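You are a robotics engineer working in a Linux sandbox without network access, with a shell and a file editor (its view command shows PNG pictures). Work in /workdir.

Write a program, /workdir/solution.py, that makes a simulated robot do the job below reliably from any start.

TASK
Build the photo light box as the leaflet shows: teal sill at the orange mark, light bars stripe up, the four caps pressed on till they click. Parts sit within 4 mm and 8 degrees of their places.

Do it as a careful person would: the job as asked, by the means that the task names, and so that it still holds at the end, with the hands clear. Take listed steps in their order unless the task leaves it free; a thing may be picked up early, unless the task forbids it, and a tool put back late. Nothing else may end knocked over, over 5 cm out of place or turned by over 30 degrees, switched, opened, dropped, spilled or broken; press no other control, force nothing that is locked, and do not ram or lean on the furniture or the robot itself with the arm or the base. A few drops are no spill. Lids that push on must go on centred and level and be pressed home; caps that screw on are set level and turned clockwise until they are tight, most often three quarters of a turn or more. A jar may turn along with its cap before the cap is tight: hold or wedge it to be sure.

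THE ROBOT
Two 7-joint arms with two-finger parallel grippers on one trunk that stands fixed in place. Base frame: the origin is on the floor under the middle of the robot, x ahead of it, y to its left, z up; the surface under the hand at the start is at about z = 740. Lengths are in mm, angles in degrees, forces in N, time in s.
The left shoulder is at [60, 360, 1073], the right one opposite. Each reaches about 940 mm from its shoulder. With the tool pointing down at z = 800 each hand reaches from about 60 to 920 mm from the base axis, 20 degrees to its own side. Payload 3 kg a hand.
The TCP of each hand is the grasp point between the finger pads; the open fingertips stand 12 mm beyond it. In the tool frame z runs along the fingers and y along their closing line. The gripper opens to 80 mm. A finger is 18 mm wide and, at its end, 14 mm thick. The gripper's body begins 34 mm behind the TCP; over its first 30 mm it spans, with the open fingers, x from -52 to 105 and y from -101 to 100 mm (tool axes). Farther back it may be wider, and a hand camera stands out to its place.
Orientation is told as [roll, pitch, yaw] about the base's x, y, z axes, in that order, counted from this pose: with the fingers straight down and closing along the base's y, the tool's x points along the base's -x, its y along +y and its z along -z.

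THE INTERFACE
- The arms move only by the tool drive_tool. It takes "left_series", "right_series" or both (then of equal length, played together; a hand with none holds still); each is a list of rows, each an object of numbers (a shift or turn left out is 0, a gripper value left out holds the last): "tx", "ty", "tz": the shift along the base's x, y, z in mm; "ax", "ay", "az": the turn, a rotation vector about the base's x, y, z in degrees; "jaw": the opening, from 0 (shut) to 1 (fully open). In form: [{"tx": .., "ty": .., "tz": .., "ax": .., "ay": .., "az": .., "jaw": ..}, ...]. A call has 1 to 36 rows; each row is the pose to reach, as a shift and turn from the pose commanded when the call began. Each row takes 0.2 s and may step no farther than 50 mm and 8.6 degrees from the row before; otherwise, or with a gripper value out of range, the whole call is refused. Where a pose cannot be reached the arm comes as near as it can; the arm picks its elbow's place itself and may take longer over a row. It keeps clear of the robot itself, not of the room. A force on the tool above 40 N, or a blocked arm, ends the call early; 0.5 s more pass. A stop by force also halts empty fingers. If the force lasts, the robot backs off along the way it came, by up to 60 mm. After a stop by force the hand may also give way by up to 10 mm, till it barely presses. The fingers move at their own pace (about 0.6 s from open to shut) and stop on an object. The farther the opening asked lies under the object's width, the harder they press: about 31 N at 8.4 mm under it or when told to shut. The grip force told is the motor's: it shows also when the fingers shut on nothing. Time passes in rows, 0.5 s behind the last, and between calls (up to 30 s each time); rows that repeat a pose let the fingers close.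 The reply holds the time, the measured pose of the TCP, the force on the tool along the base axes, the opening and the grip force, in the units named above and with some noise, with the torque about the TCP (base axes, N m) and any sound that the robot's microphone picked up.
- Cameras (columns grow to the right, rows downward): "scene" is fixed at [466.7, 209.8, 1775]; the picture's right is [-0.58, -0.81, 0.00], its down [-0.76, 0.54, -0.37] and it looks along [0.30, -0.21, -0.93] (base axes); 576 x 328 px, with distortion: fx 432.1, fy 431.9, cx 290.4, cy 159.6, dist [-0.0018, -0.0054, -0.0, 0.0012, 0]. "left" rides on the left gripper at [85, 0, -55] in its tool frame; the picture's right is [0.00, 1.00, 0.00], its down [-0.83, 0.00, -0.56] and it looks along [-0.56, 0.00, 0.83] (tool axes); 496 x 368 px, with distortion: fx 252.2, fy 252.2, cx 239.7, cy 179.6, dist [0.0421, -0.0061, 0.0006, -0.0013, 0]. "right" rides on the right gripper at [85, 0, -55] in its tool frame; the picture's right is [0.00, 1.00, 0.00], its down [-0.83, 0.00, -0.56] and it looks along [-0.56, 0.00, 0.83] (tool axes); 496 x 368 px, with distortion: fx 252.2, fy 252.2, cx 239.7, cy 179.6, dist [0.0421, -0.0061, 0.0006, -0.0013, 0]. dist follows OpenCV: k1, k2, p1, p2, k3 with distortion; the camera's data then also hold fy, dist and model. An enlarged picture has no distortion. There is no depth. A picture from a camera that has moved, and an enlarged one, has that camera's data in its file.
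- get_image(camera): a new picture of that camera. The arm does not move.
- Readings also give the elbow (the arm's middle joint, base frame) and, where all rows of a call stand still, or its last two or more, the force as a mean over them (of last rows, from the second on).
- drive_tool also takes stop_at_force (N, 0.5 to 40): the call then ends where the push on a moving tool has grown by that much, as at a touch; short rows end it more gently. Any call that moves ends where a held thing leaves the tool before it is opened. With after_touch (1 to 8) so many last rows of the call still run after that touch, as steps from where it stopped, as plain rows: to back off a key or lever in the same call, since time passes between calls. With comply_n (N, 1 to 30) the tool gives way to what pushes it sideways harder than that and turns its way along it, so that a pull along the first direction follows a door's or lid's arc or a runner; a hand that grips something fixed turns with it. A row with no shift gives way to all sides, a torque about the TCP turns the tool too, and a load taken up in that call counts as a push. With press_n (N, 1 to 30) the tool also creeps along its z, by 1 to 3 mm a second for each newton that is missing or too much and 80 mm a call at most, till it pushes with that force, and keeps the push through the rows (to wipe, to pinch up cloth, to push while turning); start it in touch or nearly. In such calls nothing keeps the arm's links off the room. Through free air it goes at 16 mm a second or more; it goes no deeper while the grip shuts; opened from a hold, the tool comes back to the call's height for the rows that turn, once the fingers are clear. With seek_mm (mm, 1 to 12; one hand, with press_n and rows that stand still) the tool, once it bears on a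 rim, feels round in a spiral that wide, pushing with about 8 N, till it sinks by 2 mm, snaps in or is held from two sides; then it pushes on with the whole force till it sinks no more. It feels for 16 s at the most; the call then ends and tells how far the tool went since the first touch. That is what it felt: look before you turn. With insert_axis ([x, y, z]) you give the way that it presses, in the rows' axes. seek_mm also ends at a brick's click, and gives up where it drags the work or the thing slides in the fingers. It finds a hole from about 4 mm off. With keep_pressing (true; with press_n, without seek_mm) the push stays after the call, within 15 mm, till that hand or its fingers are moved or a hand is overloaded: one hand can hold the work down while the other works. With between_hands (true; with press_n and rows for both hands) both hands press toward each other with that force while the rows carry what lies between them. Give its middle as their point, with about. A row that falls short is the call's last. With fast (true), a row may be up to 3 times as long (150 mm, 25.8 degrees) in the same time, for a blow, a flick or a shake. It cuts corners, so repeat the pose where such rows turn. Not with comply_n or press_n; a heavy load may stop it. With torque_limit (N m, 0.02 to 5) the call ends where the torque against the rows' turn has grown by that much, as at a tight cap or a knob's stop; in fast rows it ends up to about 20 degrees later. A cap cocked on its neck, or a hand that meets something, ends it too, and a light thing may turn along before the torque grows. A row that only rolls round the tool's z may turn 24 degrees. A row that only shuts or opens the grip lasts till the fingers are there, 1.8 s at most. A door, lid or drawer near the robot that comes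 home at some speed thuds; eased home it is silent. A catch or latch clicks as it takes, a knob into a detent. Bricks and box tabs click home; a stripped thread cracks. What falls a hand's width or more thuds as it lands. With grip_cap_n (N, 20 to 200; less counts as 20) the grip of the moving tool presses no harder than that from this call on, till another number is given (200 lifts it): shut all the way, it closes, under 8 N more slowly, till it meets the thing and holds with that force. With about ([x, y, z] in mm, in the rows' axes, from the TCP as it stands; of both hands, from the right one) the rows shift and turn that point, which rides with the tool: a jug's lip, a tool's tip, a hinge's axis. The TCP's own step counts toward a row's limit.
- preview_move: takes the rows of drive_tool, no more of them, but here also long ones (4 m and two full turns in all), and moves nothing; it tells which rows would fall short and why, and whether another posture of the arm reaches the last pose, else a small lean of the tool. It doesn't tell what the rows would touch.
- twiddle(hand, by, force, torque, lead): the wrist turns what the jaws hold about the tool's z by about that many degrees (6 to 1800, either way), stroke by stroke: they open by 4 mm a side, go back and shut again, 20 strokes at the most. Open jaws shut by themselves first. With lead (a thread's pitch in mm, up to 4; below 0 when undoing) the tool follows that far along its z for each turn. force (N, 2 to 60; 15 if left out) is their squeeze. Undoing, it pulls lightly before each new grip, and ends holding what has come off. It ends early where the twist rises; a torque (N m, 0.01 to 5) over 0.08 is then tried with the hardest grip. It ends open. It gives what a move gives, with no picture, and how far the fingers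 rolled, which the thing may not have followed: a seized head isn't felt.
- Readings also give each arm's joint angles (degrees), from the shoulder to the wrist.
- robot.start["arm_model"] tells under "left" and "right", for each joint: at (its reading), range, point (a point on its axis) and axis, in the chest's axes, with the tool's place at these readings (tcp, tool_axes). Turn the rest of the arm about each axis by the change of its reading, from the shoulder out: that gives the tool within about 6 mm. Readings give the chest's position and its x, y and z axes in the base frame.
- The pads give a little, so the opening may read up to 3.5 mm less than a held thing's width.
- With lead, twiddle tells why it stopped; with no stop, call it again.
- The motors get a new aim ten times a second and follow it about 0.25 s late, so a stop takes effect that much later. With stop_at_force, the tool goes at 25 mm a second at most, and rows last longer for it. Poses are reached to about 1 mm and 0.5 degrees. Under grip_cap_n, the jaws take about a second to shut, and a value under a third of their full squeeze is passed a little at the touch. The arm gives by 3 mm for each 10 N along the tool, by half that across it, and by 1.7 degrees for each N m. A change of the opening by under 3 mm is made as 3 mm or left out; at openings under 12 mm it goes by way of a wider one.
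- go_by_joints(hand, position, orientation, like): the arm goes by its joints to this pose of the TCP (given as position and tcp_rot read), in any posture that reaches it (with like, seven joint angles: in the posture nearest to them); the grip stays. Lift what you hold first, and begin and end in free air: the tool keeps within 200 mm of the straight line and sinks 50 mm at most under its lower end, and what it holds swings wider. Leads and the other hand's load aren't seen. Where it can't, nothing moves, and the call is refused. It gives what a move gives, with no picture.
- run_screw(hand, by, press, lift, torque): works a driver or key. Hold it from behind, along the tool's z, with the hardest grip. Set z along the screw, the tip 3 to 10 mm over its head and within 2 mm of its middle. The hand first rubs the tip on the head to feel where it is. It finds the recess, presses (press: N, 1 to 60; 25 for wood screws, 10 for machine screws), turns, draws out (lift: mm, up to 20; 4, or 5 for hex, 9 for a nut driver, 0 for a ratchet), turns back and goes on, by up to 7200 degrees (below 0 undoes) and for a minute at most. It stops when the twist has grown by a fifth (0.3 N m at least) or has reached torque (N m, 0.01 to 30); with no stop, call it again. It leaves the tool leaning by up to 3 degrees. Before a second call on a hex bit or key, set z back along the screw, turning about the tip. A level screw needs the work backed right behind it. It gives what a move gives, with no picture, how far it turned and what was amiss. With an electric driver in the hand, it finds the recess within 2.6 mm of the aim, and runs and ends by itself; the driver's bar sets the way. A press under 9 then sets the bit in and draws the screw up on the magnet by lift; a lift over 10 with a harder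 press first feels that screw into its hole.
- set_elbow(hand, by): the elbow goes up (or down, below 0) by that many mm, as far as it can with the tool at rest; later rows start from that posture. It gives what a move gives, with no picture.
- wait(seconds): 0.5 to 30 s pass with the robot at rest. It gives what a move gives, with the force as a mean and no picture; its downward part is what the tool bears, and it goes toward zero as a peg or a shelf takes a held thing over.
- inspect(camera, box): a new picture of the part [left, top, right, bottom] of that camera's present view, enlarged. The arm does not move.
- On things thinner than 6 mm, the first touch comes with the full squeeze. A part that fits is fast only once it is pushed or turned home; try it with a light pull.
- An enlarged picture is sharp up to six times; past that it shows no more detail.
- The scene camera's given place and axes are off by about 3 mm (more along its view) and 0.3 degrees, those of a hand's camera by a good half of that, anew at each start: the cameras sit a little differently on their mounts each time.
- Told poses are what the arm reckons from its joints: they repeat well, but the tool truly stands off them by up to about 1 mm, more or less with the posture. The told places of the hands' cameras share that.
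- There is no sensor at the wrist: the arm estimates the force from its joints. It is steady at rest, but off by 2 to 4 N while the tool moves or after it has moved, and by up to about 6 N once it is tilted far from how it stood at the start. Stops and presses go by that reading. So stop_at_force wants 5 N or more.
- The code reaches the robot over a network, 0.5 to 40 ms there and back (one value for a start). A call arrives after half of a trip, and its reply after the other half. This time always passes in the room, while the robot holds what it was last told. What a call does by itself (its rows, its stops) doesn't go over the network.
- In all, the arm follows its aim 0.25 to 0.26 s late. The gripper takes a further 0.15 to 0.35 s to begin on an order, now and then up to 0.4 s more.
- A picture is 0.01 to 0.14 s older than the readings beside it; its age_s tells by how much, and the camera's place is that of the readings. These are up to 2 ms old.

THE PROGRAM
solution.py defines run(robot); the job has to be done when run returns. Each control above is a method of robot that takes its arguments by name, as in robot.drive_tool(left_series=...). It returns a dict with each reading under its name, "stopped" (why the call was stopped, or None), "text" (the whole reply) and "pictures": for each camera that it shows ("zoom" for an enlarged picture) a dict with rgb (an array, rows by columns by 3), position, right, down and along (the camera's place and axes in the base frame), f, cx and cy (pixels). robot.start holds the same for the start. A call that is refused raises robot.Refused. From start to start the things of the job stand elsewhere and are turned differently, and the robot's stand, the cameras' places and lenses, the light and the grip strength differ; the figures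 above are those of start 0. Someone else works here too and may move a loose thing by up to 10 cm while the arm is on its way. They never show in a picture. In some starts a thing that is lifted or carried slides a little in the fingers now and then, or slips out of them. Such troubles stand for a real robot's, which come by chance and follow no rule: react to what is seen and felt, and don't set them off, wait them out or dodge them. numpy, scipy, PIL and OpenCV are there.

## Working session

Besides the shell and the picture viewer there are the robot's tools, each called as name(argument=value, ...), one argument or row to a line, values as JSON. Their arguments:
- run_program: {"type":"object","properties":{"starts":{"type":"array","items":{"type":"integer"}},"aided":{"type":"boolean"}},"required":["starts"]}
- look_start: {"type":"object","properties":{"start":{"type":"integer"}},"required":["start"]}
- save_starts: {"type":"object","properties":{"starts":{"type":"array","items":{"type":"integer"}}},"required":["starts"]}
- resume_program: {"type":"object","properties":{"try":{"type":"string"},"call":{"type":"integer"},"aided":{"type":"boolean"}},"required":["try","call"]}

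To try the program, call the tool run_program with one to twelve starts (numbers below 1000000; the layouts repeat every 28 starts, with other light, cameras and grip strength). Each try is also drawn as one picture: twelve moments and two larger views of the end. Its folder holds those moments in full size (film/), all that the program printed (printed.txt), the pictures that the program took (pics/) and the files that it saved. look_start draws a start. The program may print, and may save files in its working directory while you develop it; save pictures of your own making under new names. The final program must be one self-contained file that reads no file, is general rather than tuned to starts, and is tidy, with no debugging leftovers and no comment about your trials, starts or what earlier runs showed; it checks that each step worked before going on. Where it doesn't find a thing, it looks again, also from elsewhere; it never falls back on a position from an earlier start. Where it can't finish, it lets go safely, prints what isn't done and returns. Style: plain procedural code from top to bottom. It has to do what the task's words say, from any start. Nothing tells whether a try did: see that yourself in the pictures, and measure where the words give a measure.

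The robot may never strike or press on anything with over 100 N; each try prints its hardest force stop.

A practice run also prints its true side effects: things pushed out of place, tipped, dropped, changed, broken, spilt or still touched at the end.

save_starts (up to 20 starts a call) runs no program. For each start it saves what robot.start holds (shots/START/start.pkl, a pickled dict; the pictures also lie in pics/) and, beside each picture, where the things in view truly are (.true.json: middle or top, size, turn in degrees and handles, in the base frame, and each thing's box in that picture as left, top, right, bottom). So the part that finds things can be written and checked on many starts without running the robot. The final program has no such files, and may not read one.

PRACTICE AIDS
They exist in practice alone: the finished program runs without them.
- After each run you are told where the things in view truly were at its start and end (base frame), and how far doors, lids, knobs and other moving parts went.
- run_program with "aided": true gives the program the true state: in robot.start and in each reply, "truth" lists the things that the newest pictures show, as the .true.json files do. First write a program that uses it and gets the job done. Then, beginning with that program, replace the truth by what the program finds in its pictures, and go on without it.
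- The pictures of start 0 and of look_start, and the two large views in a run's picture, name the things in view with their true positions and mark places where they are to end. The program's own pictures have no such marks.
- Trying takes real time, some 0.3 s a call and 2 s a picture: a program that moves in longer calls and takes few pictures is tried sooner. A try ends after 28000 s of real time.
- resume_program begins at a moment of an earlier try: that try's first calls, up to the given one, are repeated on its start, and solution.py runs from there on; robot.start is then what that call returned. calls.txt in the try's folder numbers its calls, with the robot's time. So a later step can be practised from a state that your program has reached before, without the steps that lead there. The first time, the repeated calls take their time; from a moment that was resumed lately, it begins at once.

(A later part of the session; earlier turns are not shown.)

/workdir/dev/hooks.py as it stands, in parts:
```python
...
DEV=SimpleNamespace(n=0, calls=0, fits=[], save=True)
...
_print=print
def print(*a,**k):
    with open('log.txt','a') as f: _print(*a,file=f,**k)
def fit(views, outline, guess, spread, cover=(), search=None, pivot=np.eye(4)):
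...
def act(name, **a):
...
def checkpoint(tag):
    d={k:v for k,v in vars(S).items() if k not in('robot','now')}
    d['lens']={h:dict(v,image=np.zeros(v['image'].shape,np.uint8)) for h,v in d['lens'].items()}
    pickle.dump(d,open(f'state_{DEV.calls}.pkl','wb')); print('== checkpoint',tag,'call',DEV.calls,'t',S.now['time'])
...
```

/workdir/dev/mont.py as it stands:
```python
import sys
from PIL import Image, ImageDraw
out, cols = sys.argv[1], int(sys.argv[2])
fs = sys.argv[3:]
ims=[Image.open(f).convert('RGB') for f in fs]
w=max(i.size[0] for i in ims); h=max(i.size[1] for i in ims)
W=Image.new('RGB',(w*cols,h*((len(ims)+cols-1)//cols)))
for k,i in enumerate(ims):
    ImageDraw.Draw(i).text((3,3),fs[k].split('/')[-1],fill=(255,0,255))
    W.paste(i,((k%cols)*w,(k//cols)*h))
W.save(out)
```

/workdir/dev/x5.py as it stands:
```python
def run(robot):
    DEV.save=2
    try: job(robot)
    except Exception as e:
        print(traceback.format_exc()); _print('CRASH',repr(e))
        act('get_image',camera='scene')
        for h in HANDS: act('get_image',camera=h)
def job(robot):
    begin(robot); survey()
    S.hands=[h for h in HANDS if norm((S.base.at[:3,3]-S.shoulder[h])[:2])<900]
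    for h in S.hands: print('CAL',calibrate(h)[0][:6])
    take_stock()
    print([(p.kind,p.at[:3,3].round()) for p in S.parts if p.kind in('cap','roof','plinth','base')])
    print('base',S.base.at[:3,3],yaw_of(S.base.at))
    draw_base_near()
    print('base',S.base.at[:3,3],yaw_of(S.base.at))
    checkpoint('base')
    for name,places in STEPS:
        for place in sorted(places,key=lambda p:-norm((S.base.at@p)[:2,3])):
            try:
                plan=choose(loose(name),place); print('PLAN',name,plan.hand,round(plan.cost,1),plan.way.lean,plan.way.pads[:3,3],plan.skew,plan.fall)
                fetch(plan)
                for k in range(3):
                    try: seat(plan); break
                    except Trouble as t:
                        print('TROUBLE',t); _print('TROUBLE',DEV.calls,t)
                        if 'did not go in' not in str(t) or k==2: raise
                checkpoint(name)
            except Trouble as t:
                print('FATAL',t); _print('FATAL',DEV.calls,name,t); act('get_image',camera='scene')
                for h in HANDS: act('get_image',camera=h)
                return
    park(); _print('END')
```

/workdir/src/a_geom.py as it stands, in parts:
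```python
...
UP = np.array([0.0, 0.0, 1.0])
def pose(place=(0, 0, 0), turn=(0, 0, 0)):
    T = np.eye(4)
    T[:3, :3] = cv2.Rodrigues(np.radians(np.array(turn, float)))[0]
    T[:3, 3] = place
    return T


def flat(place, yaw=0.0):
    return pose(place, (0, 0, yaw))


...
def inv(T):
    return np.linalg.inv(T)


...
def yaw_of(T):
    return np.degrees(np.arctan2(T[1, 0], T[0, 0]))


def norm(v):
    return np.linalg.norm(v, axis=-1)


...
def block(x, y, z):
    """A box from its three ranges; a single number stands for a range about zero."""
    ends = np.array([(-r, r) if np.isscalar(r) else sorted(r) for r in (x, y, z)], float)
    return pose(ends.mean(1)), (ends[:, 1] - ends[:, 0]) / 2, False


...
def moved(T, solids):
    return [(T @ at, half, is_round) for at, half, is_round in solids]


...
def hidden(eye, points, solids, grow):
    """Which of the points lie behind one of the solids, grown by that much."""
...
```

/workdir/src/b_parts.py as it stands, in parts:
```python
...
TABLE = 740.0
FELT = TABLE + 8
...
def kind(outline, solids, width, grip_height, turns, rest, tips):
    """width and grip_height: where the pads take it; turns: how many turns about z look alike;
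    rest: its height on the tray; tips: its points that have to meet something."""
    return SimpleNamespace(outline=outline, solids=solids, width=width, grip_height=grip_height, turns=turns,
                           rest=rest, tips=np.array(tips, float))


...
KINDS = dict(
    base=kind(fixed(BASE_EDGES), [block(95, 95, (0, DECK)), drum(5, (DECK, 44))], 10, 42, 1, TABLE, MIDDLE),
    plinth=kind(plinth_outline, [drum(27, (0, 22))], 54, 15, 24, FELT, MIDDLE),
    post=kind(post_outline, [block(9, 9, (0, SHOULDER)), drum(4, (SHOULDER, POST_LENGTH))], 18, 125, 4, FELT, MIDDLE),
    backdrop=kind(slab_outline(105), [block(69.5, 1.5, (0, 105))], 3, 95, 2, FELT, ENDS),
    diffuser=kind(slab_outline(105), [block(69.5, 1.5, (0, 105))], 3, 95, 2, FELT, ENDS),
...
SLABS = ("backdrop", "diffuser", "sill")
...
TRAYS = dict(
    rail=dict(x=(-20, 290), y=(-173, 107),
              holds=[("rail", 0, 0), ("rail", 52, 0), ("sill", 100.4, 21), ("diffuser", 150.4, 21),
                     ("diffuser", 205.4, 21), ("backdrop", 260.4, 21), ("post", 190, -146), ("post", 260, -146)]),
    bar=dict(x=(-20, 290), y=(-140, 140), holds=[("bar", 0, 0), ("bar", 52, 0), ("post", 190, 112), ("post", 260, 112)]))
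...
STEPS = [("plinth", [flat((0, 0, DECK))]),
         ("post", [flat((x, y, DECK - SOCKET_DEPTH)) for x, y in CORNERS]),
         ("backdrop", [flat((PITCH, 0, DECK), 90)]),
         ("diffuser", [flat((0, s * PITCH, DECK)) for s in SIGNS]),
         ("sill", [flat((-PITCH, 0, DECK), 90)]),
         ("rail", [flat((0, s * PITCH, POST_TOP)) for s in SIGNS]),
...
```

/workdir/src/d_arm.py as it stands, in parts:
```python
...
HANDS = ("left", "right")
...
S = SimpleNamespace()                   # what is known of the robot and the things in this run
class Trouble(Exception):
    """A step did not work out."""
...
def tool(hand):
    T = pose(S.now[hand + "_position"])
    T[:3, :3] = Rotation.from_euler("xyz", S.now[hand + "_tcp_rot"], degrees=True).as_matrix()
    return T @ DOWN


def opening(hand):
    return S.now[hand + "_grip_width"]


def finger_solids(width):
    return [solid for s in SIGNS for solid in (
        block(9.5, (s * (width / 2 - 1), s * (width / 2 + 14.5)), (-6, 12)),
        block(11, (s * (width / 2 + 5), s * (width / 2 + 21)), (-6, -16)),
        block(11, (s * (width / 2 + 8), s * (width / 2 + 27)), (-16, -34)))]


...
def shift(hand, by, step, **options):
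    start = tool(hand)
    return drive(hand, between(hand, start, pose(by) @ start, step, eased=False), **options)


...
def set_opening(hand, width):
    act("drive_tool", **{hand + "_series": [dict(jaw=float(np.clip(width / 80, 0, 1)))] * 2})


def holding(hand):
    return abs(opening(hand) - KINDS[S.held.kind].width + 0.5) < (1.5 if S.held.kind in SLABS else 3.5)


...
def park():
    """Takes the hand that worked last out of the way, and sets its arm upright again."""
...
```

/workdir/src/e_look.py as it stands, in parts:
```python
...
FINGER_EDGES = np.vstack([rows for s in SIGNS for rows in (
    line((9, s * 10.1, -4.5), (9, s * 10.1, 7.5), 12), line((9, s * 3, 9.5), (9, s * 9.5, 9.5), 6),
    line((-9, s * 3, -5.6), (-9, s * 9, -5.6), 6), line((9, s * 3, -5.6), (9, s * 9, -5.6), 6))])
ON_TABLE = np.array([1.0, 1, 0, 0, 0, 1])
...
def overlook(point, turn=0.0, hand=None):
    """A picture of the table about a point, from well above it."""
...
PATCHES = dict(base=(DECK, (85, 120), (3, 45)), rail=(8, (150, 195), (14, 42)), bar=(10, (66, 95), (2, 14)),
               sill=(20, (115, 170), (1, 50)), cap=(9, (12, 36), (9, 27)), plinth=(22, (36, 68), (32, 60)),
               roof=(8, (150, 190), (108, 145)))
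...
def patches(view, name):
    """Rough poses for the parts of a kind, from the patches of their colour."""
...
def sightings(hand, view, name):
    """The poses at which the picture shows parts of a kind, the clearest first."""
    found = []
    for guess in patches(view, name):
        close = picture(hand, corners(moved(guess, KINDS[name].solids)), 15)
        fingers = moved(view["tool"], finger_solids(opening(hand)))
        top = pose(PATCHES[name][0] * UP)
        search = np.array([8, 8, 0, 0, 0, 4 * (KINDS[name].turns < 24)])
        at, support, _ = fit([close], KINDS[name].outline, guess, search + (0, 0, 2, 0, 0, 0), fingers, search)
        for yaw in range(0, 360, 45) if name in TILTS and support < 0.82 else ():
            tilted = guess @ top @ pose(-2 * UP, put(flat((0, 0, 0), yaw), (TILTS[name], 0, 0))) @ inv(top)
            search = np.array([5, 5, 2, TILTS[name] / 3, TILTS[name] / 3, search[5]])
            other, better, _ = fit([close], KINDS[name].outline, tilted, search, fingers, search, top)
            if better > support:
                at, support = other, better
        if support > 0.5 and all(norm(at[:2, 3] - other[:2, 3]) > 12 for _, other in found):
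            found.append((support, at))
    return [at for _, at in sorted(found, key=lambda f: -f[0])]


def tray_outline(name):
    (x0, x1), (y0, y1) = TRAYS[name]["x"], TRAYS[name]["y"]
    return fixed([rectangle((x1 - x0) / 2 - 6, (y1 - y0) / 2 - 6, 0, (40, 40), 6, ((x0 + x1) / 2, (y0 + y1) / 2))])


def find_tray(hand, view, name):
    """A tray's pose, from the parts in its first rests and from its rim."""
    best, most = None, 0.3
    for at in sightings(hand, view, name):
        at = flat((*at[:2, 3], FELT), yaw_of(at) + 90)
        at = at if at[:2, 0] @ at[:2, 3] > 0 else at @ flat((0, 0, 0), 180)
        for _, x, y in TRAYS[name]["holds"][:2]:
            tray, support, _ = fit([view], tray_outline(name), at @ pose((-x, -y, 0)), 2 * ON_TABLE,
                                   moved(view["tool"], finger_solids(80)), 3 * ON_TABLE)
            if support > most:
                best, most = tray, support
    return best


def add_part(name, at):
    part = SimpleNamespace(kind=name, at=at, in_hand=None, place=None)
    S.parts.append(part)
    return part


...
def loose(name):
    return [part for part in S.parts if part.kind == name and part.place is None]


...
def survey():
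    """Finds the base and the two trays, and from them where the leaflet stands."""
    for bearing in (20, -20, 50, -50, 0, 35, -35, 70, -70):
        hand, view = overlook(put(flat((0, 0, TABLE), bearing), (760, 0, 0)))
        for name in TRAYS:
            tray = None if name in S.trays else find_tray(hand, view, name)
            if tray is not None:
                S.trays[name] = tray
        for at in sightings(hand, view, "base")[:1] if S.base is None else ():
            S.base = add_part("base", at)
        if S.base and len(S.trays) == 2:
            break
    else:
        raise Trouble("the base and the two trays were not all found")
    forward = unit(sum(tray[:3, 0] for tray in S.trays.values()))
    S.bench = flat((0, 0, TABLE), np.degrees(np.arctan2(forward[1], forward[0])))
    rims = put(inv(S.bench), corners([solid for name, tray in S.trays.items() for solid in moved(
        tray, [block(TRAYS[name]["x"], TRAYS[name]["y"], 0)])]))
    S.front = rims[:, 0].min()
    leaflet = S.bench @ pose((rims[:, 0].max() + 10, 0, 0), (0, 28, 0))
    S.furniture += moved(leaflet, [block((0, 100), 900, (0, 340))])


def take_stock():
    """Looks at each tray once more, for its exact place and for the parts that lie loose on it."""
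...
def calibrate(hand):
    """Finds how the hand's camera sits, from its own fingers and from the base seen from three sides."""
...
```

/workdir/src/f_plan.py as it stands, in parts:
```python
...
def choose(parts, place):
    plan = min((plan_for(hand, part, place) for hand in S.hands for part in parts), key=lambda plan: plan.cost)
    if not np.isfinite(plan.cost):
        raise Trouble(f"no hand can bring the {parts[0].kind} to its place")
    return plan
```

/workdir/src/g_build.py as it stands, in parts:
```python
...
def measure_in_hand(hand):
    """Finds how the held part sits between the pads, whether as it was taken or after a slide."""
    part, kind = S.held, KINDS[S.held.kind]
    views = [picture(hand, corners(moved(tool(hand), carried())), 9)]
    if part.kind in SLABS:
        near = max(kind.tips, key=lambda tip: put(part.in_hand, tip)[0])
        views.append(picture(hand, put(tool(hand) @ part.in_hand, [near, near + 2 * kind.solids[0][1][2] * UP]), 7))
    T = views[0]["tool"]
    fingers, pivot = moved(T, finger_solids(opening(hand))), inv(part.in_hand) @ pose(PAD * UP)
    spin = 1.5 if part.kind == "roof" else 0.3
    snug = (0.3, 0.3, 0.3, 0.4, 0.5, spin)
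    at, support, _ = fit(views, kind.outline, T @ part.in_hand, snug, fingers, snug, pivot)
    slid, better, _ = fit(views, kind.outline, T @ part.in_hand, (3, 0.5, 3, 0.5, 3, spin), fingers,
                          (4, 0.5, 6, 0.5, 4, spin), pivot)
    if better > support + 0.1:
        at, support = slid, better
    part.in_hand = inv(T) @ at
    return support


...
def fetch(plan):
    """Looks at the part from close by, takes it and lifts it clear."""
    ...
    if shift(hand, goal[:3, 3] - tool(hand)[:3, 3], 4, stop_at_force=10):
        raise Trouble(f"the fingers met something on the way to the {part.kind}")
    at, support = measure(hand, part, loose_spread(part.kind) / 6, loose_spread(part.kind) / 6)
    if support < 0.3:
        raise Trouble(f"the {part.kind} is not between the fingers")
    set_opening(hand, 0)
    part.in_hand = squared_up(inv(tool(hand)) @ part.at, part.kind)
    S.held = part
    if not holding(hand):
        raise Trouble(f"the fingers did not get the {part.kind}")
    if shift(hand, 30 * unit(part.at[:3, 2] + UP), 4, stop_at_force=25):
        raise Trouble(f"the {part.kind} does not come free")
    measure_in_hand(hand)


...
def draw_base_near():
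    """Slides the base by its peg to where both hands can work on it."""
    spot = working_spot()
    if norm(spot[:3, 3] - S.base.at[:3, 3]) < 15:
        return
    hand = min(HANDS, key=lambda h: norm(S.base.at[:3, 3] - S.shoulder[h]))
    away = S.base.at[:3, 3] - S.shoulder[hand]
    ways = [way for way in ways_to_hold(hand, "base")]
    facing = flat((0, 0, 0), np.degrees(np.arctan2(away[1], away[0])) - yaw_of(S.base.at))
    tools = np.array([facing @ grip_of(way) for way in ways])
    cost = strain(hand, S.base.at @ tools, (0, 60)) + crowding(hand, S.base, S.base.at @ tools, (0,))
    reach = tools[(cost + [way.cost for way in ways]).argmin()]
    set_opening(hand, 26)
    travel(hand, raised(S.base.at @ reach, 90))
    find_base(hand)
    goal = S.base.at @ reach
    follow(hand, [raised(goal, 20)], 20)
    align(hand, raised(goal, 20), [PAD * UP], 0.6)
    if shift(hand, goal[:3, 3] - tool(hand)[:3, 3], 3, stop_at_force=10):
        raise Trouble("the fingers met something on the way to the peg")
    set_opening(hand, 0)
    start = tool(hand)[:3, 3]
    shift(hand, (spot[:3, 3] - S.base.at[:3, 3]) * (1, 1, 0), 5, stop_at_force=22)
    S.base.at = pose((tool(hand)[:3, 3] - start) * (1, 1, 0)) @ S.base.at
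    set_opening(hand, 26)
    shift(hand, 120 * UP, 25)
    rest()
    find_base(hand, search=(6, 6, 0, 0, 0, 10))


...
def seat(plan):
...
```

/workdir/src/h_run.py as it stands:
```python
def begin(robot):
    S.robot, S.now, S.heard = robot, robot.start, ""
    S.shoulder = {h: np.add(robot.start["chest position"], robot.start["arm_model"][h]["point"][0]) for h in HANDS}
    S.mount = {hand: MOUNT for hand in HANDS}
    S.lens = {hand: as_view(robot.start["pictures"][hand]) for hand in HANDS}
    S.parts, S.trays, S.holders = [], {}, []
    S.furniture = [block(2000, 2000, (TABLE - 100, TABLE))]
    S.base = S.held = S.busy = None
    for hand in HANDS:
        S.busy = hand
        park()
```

View /tmp/m.jpg

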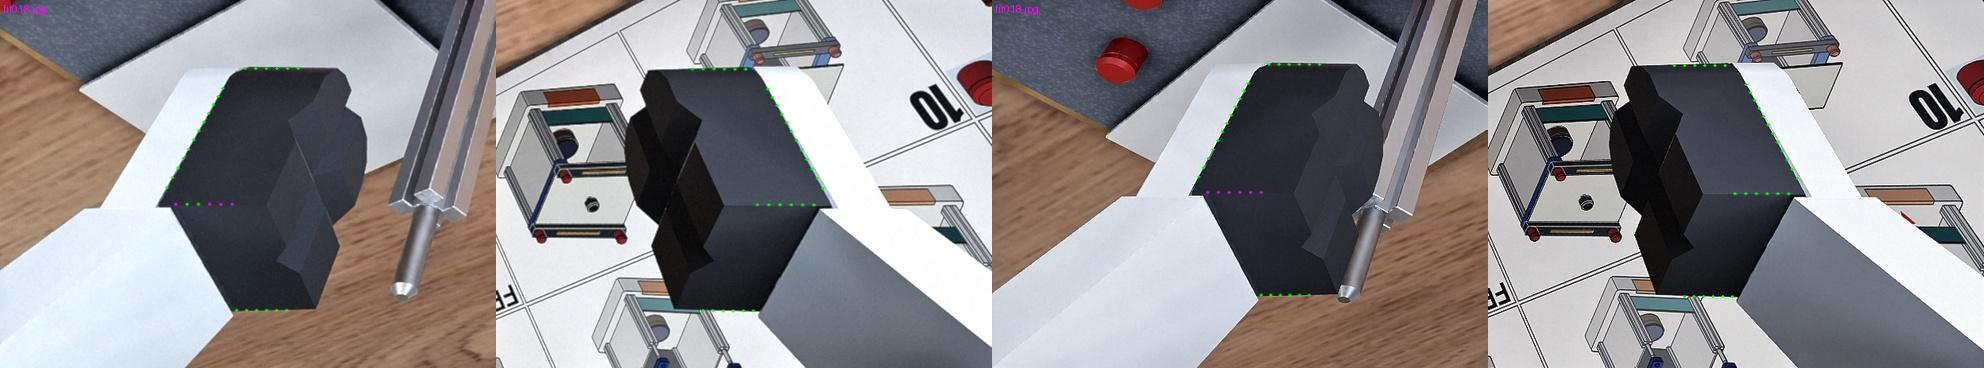

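```bash
cd /workdir && sed -i 's/line((9, s \* 10.1, -4.5), (9, s \* 10.1, 7.5), 12)/line((9, s * 9.45, -4.5), (9, s * 9.45, 7.5), 12)/' src/e_look.py && for k in 5 2 9; do ls runs/013_start$k/pics/*.png | tail -3; done > /tmp/l.txt; python3 dev/mont.py /tmp/m.jpg 3 $(cat /tmp/l.txt); tail -3 runs/013_start5/joints.txt; tail -1 runs/013_start5/truth.txt | tr ';' '\n' | grep post; for k in 2 9; do grep "^\[(" runs/013_start$k/log.txt; grep "PLAN cap" runs/013_start$k/log.txt; done
```

```text
140 drive_tool [862.1, 350.8, 877.3] [6.1, 57.0, -7.0, 61.2, -1.0, 54.5, 42.9] [-0.8, 1.0, 1.4]
141 drive_tool [861.8, 350.8, 907.6] [6.2, 54.6, -7.2, 61.0, -1.1, 57.1, 42.7] [-0.9, -0.4, -1.0]
143 drive_tool [764.2, 358.8, 1071.0] [3.8, 23.6, -3.7, 88.2, -1.5, 60.5, 18.7] [0.4, 0.2, 0.1]
146 fit82 tNone held post: light box base [649.0, 391.0, 762.0] -40.0 0
 grooved post [755.0, 399.0, 825.0] -130.0 0
 grooved post [789.0, 357.0, 820.0] -71.0 1
 grooved post [641.0, 497.0, 825.0] -41.0 0
 grooved post [658.0, 285.0, 825.0] -130.0 0
[('base', array([696., -90., 742.])), ('plinth', array([725., 110., 749.])), ('cap', array([ 818., -270.,  748.])), ('cap', array([1088.,  -36.,  748.])), ('cap', array([ 725., -378.,  749.])), ('cap', array([ 762., -306.,  749.])), ('roof', array([ 817., -415.,  751.]))]
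PLAN cap right 4.8 -10 [ 0.    0.   11.52] 0 0
PLAN cap right 5.2 0 [ 0.  0. 10.] 0 0
PLAN cap right 5.7 -10 [ 0.    0.   11.52] 0 0
[('base', array([757., -89., 740.])), ('plinth', array([593.,  70., 746.])), ('cap', array([1151.,    0.,  747.])), ('cap', array([ 708., -290.,  749.])), ('cap', array([ 690., -323.,  749.])), ('cap', array([ 734., -359.,  748.])), ('roof', array([ 793., -482.,  747.]))]
PLAN cap right 5.4 0 [ 0.  0. 10.] 0 0
PLAN cap right 5.5 0 [ 0.  0. 10.] 0 0
PLAN cap right 5.8 -10 [ 0.    0.   11.52] 0 0
```

View /tmp/m.jpg

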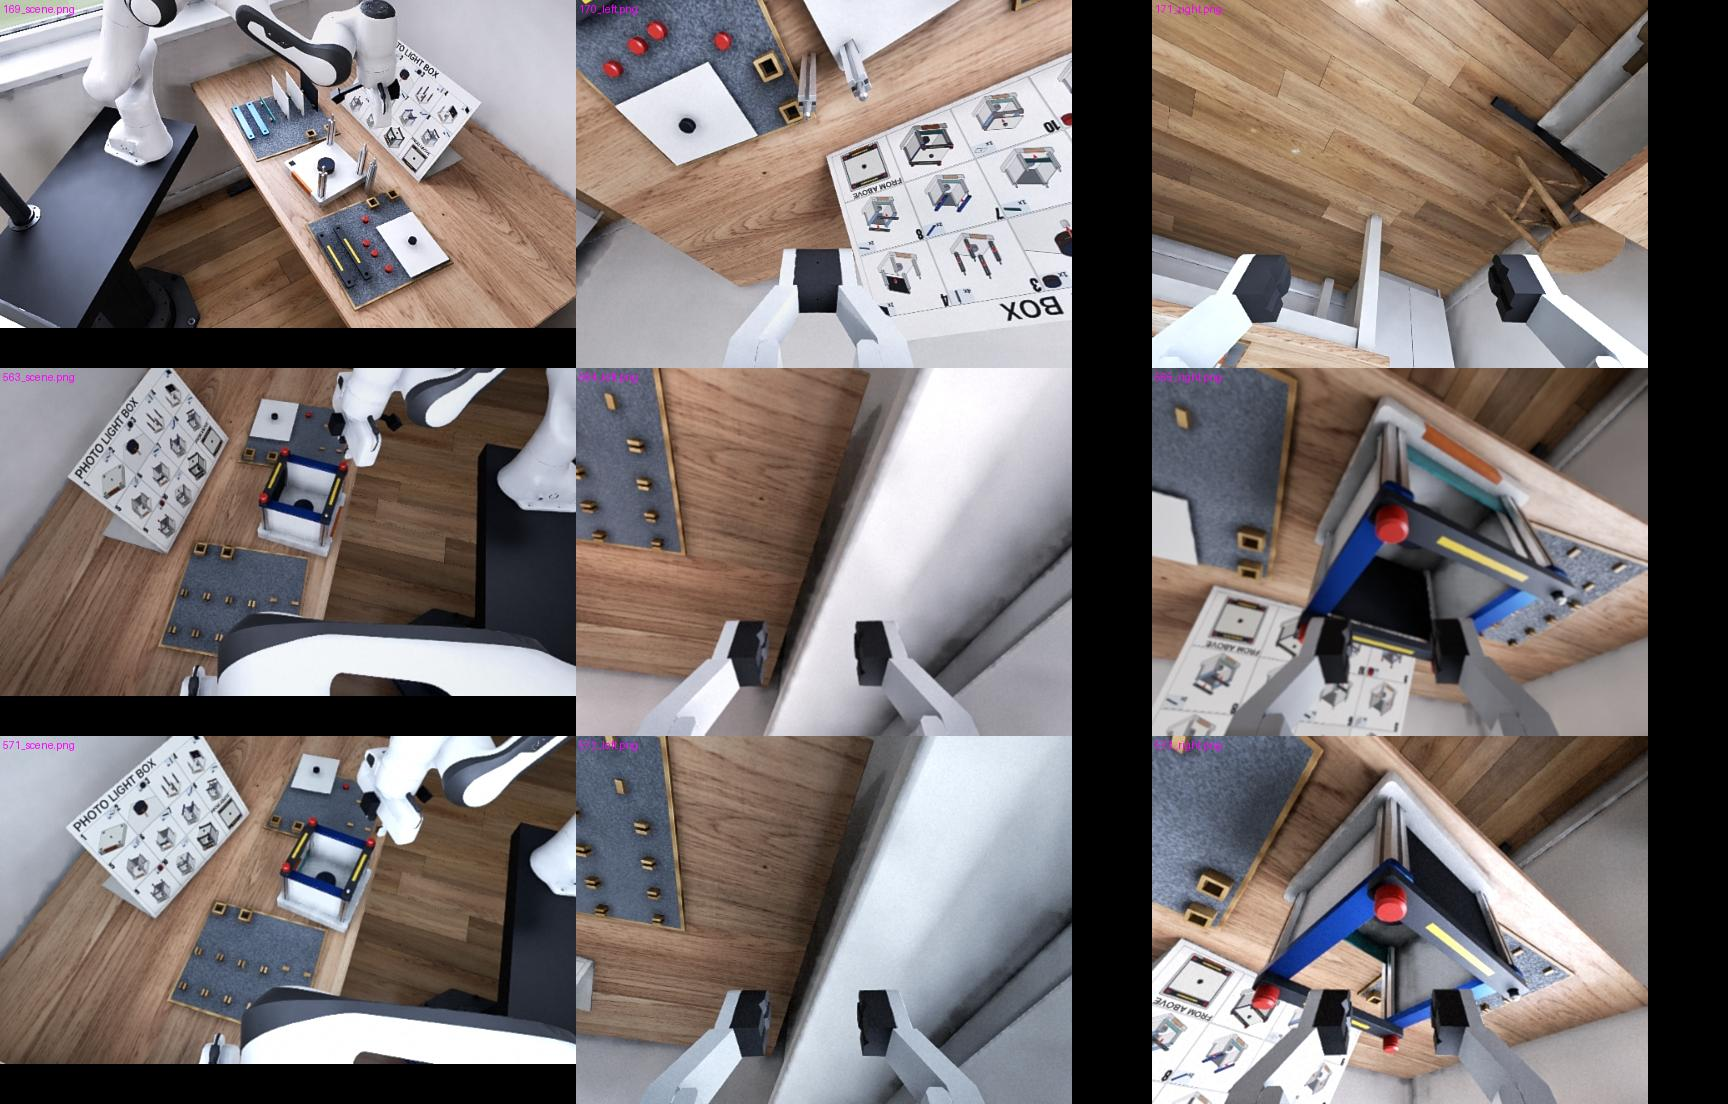

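```bash
cd /workdir && grep find_tray runs/013_start4/log.txt | cut -c1-90 && python3 - <<'E'
p='src/e_look.py'; s=open(p).read()
old=s[s.index('def find_tray('):s.index('def add_part(')]
new='''def find_tray(hand, view, name):
    """A tray's pose, from the two parts in its first rests and from its rim."""
    beams = sorted(sightings(hand, view, name)[:2], key=lambda at: norm(at[:2, 3]))
    guesses = []
    for at in beams:
        at = flat((*at[:2, 3], FELT), yaw_of(at) + 90)
        at = at if at[:2, 0] @ at[:2, 3] > 0 else at @ flat((0, 0, 0), 180)
        guesses += [at @ pose((-x, -y, 0)) for _, x, y in TRAYS[name]["holds"][:2]]
    agreed = [a for a in guesses[:2] for b in guesses[2:] if norm(a[:3, 3] - b[:3, 3]) < 12]
    fits = [fit([view], tray_outline(name), guess, 2 * ON_TABLE, moved(view["tool"], finger_solids(80)), 3 * ON_TABLE)
            for guess in agreed or guesses]
    tray, support, _ = max(fits, key=lambda f: f[1], default=(None, 0, None))
    return tray if agreed or support > 0.55 else None


'''
s=s.replace(old,new)
s=s.replace('''    for guess in patches(view, name):
''','''    for guess in patches(view, name):
        if hidden(view["eye"][:3, 3], guess[None, :3, 3], S.leaflet, 0)[0]:
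            continue
''')
s=s.replace('''    S.furniture += moved(leaflet, [block((0, 100), 900, (0, 340))])
''','''    S.furniture += moved(leaflet, [block((0, 100), 900, (0, 340))])
    S.leaflet = moved(leaflet, [block((50, 100), 900, (0, 340))])
''')
open(p,'w').write(s)
p='src/h_run.py'; s=open(p).read()
s=s.replace("S.parts, S.trays, S.holders = [], {}, []","S.parts, S.trays, S.holders, S.leaflet = [], {}, [], []")
open(p,'w').write(s)
p='src/g_build.py'; s=open(p).read()
s=s.replace('''    if not holding(hand):
        raise Trouble(f"the fingers did not get the {part.kind}")
''','''    if not holding(hand, 0.3 * abs(plan.skew)):
        raise Trouble(f"the fingers did not get the {part.kind}")
''')
old=s[s.index("    spin = 1.5 if part.kind"):s.index("    part.in_hand = inv(T) @ at\n")]
new='''    pivot = pose(pivot[:3, 3], (0, 0, yaw_of(pivot)))
    spin = 1.5 if part.kind == "roof" else 0.3
    snug = (0.3, 0.3, 0.3, 0.4, 0.4, spin)
    at, support, _ = fit(views, kind.outline, T @ part.in_hand, snug, fingers, snug, pivot)
    slid, better, _ = fit(views, kind.outline, T @ part.in_hand, (0.4, 0.4, 3, 0.4, 3, spin), fingers,
                          (0.5, 0.4, 8, 0.4, 5, spin), pivot)
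    if better > support + 0.1:
        at, support = slid, better
'''
s=s.replace(old,new)
s=s.replace('''        raise Trouble("the fingers met something on the way to the peg")
    set_opening(hand, 0)
''','''        raise Trouble("the fingers met something on the way to the peg")
    set_opening(hand, 0)
    if opening(hand) < 5:
        set_opening(hand, 26)
        raise Trouble("the base is not where it was")
''')
open(p,'w').write(s)
p='src/d_arm.py'; s=open(p).read()
s=s.replace('''def holding(hand):
    return abs(opening(hand) - KINDS[S.held.kind].width + 0.5) < (1.5 if S.held.kind in SLABS else 3.5)''','''def holding(hand, extra=0.0):
    slack = 1.5 if S.held.kind in SLABS else 3.5
    return -slack < opening(hand) - KINDS[S.held.kind].width + 0.5 < slack + extra''')
open(p,'w').write(s)
open('dev/x5.py','w').write('''def run(robot):
    DEV.save=2
    try: job(robot)
    except Exception as e:
        print(traceback.format_exc()); _print('CRASH',repr(e))
        act('get_image',camera='scene')
        for h in HANDS: act('get_image',camera=h)
def refind(part):
    hand=S.busy
    shift(hand,(TABLE+260-tool(hand)[2,3])*UP,25)
    for turn in (0,90,45):
        hand,view=overlook(part.at[:3,3],turn)
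        for at in sightings(hand,view,part.kind):
            if all(norm(at[:2,3]-p.at[:2,3])>14 for p in S.parts if p is not part and p.kind==part.kind):
                _print('REFOUND',DEV.calls,part.kind,at[:3,3]-part.at[:3,3]); part.at=at; return
    raise Trouble('not found again')
def job(robot):
    begin(robot); survey()
    S.hands=[h for h in HANDS if norm((S.base.at[:3,3]-S.shoulder[h])[:2])<900]
    for h in S.hands: print('CAL',calibrate(h)[0][:6])
    take_stock()
    print([(p.kind,p.at[:3,3].round()) for p in S.parts if p.kind in('cap','roof','plinth','base')])
    print('base',S.base.at[:3,3],yaw_of(S.base.at))
    try: draw_base_near()
    except Trouble as t:
        _print('TROUBLE',DEV.calls,t); z=S.base.at[2,3]; refind(S.base); S.base.at[2,3]=z; draw_base_near()
    print('base',S.base.at[:3,3],yaw_of(S.base.at))
    checkpoint('base')
    for name,places in STEPS:
        for place in sorted(places,key=lambda p:-norm((S.base.at@p)[:2,3])):
            try:
                plan=choose(loose(name),place); print('PLAN',name,plan.hand,round(plan.cost,1),plan.way.lean,plan.way.pads[:3,3],plan.skew,plan.fall)
                try: fetch(plan)
                except Trouble as t:
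                    if S.held or name not in PATCHES: raise
                    _print('TROUBLE',DEV.calls,t); refind(plan.part)
                    plan=choose(loose(name),place); fetch(plan)
                for k in range(3):
                    try: seat(plan); break
                    except Trouble as t:
                        print('TROUBLE',t); _print('TROUBLE',DEV.calls,str(t)[:90])
                        if 'did not go in' not in str(t) or k==2: raise
                checkpoint(name)
            except Trouble as t:
                print('FATAL',t); _print('FATAL',DEV.calls,name,str(t)[:90],tool(plan.hand)[:3,3]); checkpoint('fatal'); act('wait',seconds=2); act('get_image',camera='scene')
                for h in HANDS: act('get_image',camera=h)
                return
    park(); _print('END')
''')
E
dev/build.sh dev/hooks.py dev/x5.py; rm -rf runs/00[3-9]* runs/01[0-2]*; df -h . | tail -1
```

```text
  fit3 find_tray sup 0.50 at [654.71 230.95 748.  ] d [-0.3  -2.15  0.  ] [-0.   -0.    0.
  fit4 find_tray sup 0.67 at [603.2  234.66 748.  ] d [ 0.06 -1.66  0.  ] [-0.    0.   -0.
  fit5 find_tray sup 0.67 at [603.2  234.66 748.  ] d [ 0.05 -1.69  0.  ] [-0.    0.   -0.
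  fit6 find_tray sup 0.59 at [552.18 238.67 748.  ] d [ 0.88 -0.87  0.  ] [-0.   -0.   -0.
  fit9 find_tray sup 0.57 at [ 646.19 -358.43  748.  ] d [-0.2  -0.06 -0.  ] [0.   0.   0.
  fit10 find_tray sup 0.85 at [ 594.16 -358.21  748.  ] d [-0.24  0.15 -0.  ] [0.  0.  0.1
  fit11 find_tray sup 0.85 at [ 594.16 -358.21  748.  ] d [-0.39  0.2  -0.  ] [0.   0.   0
  fit12 find_tray sup 0.57 at [ 542.84 -358.18  748.  ] d [ 0.29  0.19 -0.  ] [0.   0.   0
  fit25 find_tray sup 0.56 at [663.43 230.34 748.  ] d [ 6.41 -1.64 -0.  ] [ 0.   -0.    0
  fit26 find_tray sup 0.64 at [604.8 234.  748. ] d [-0.34 -1.38 -0.  ] [ 0.    0.   -0.04
  fit27 find_tray sup 0.64 at [604.8 234.  748. ] d [-0.36 -1.41 -0.  ] [ 0.    0.   -0.02
  fit28 find_tray sup 0.64 at [549.72 236.69 748.  ] d [-3.5  -1.93 -0.  ] [0.   0.   0.21
  fit40 find_tray sup 0.85 at [ 594.82 -361.02  748.  ] d [ 0.08 -0.59  0.  ] [-0.   -0.  
  fit41 find_tray sup 0.56 at [ 544.81 -361.24  748.  ] d [ 2.07 -0.78 -0.  ] [0.   0.   0
  fit42 find_tray sup 0.54 at [ 646.45 -361.21  748.  ] d [-0.24 -0.85 -0.  ] [0.   0.   0
  fit43 find_tray sup 0.85 at [ 594.82 -361.02  748.  ] d [ 0.13 -0.61  0.  ] [-0.   -0.  
/dev/vda        252G  2.4G   79G   3% /
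```

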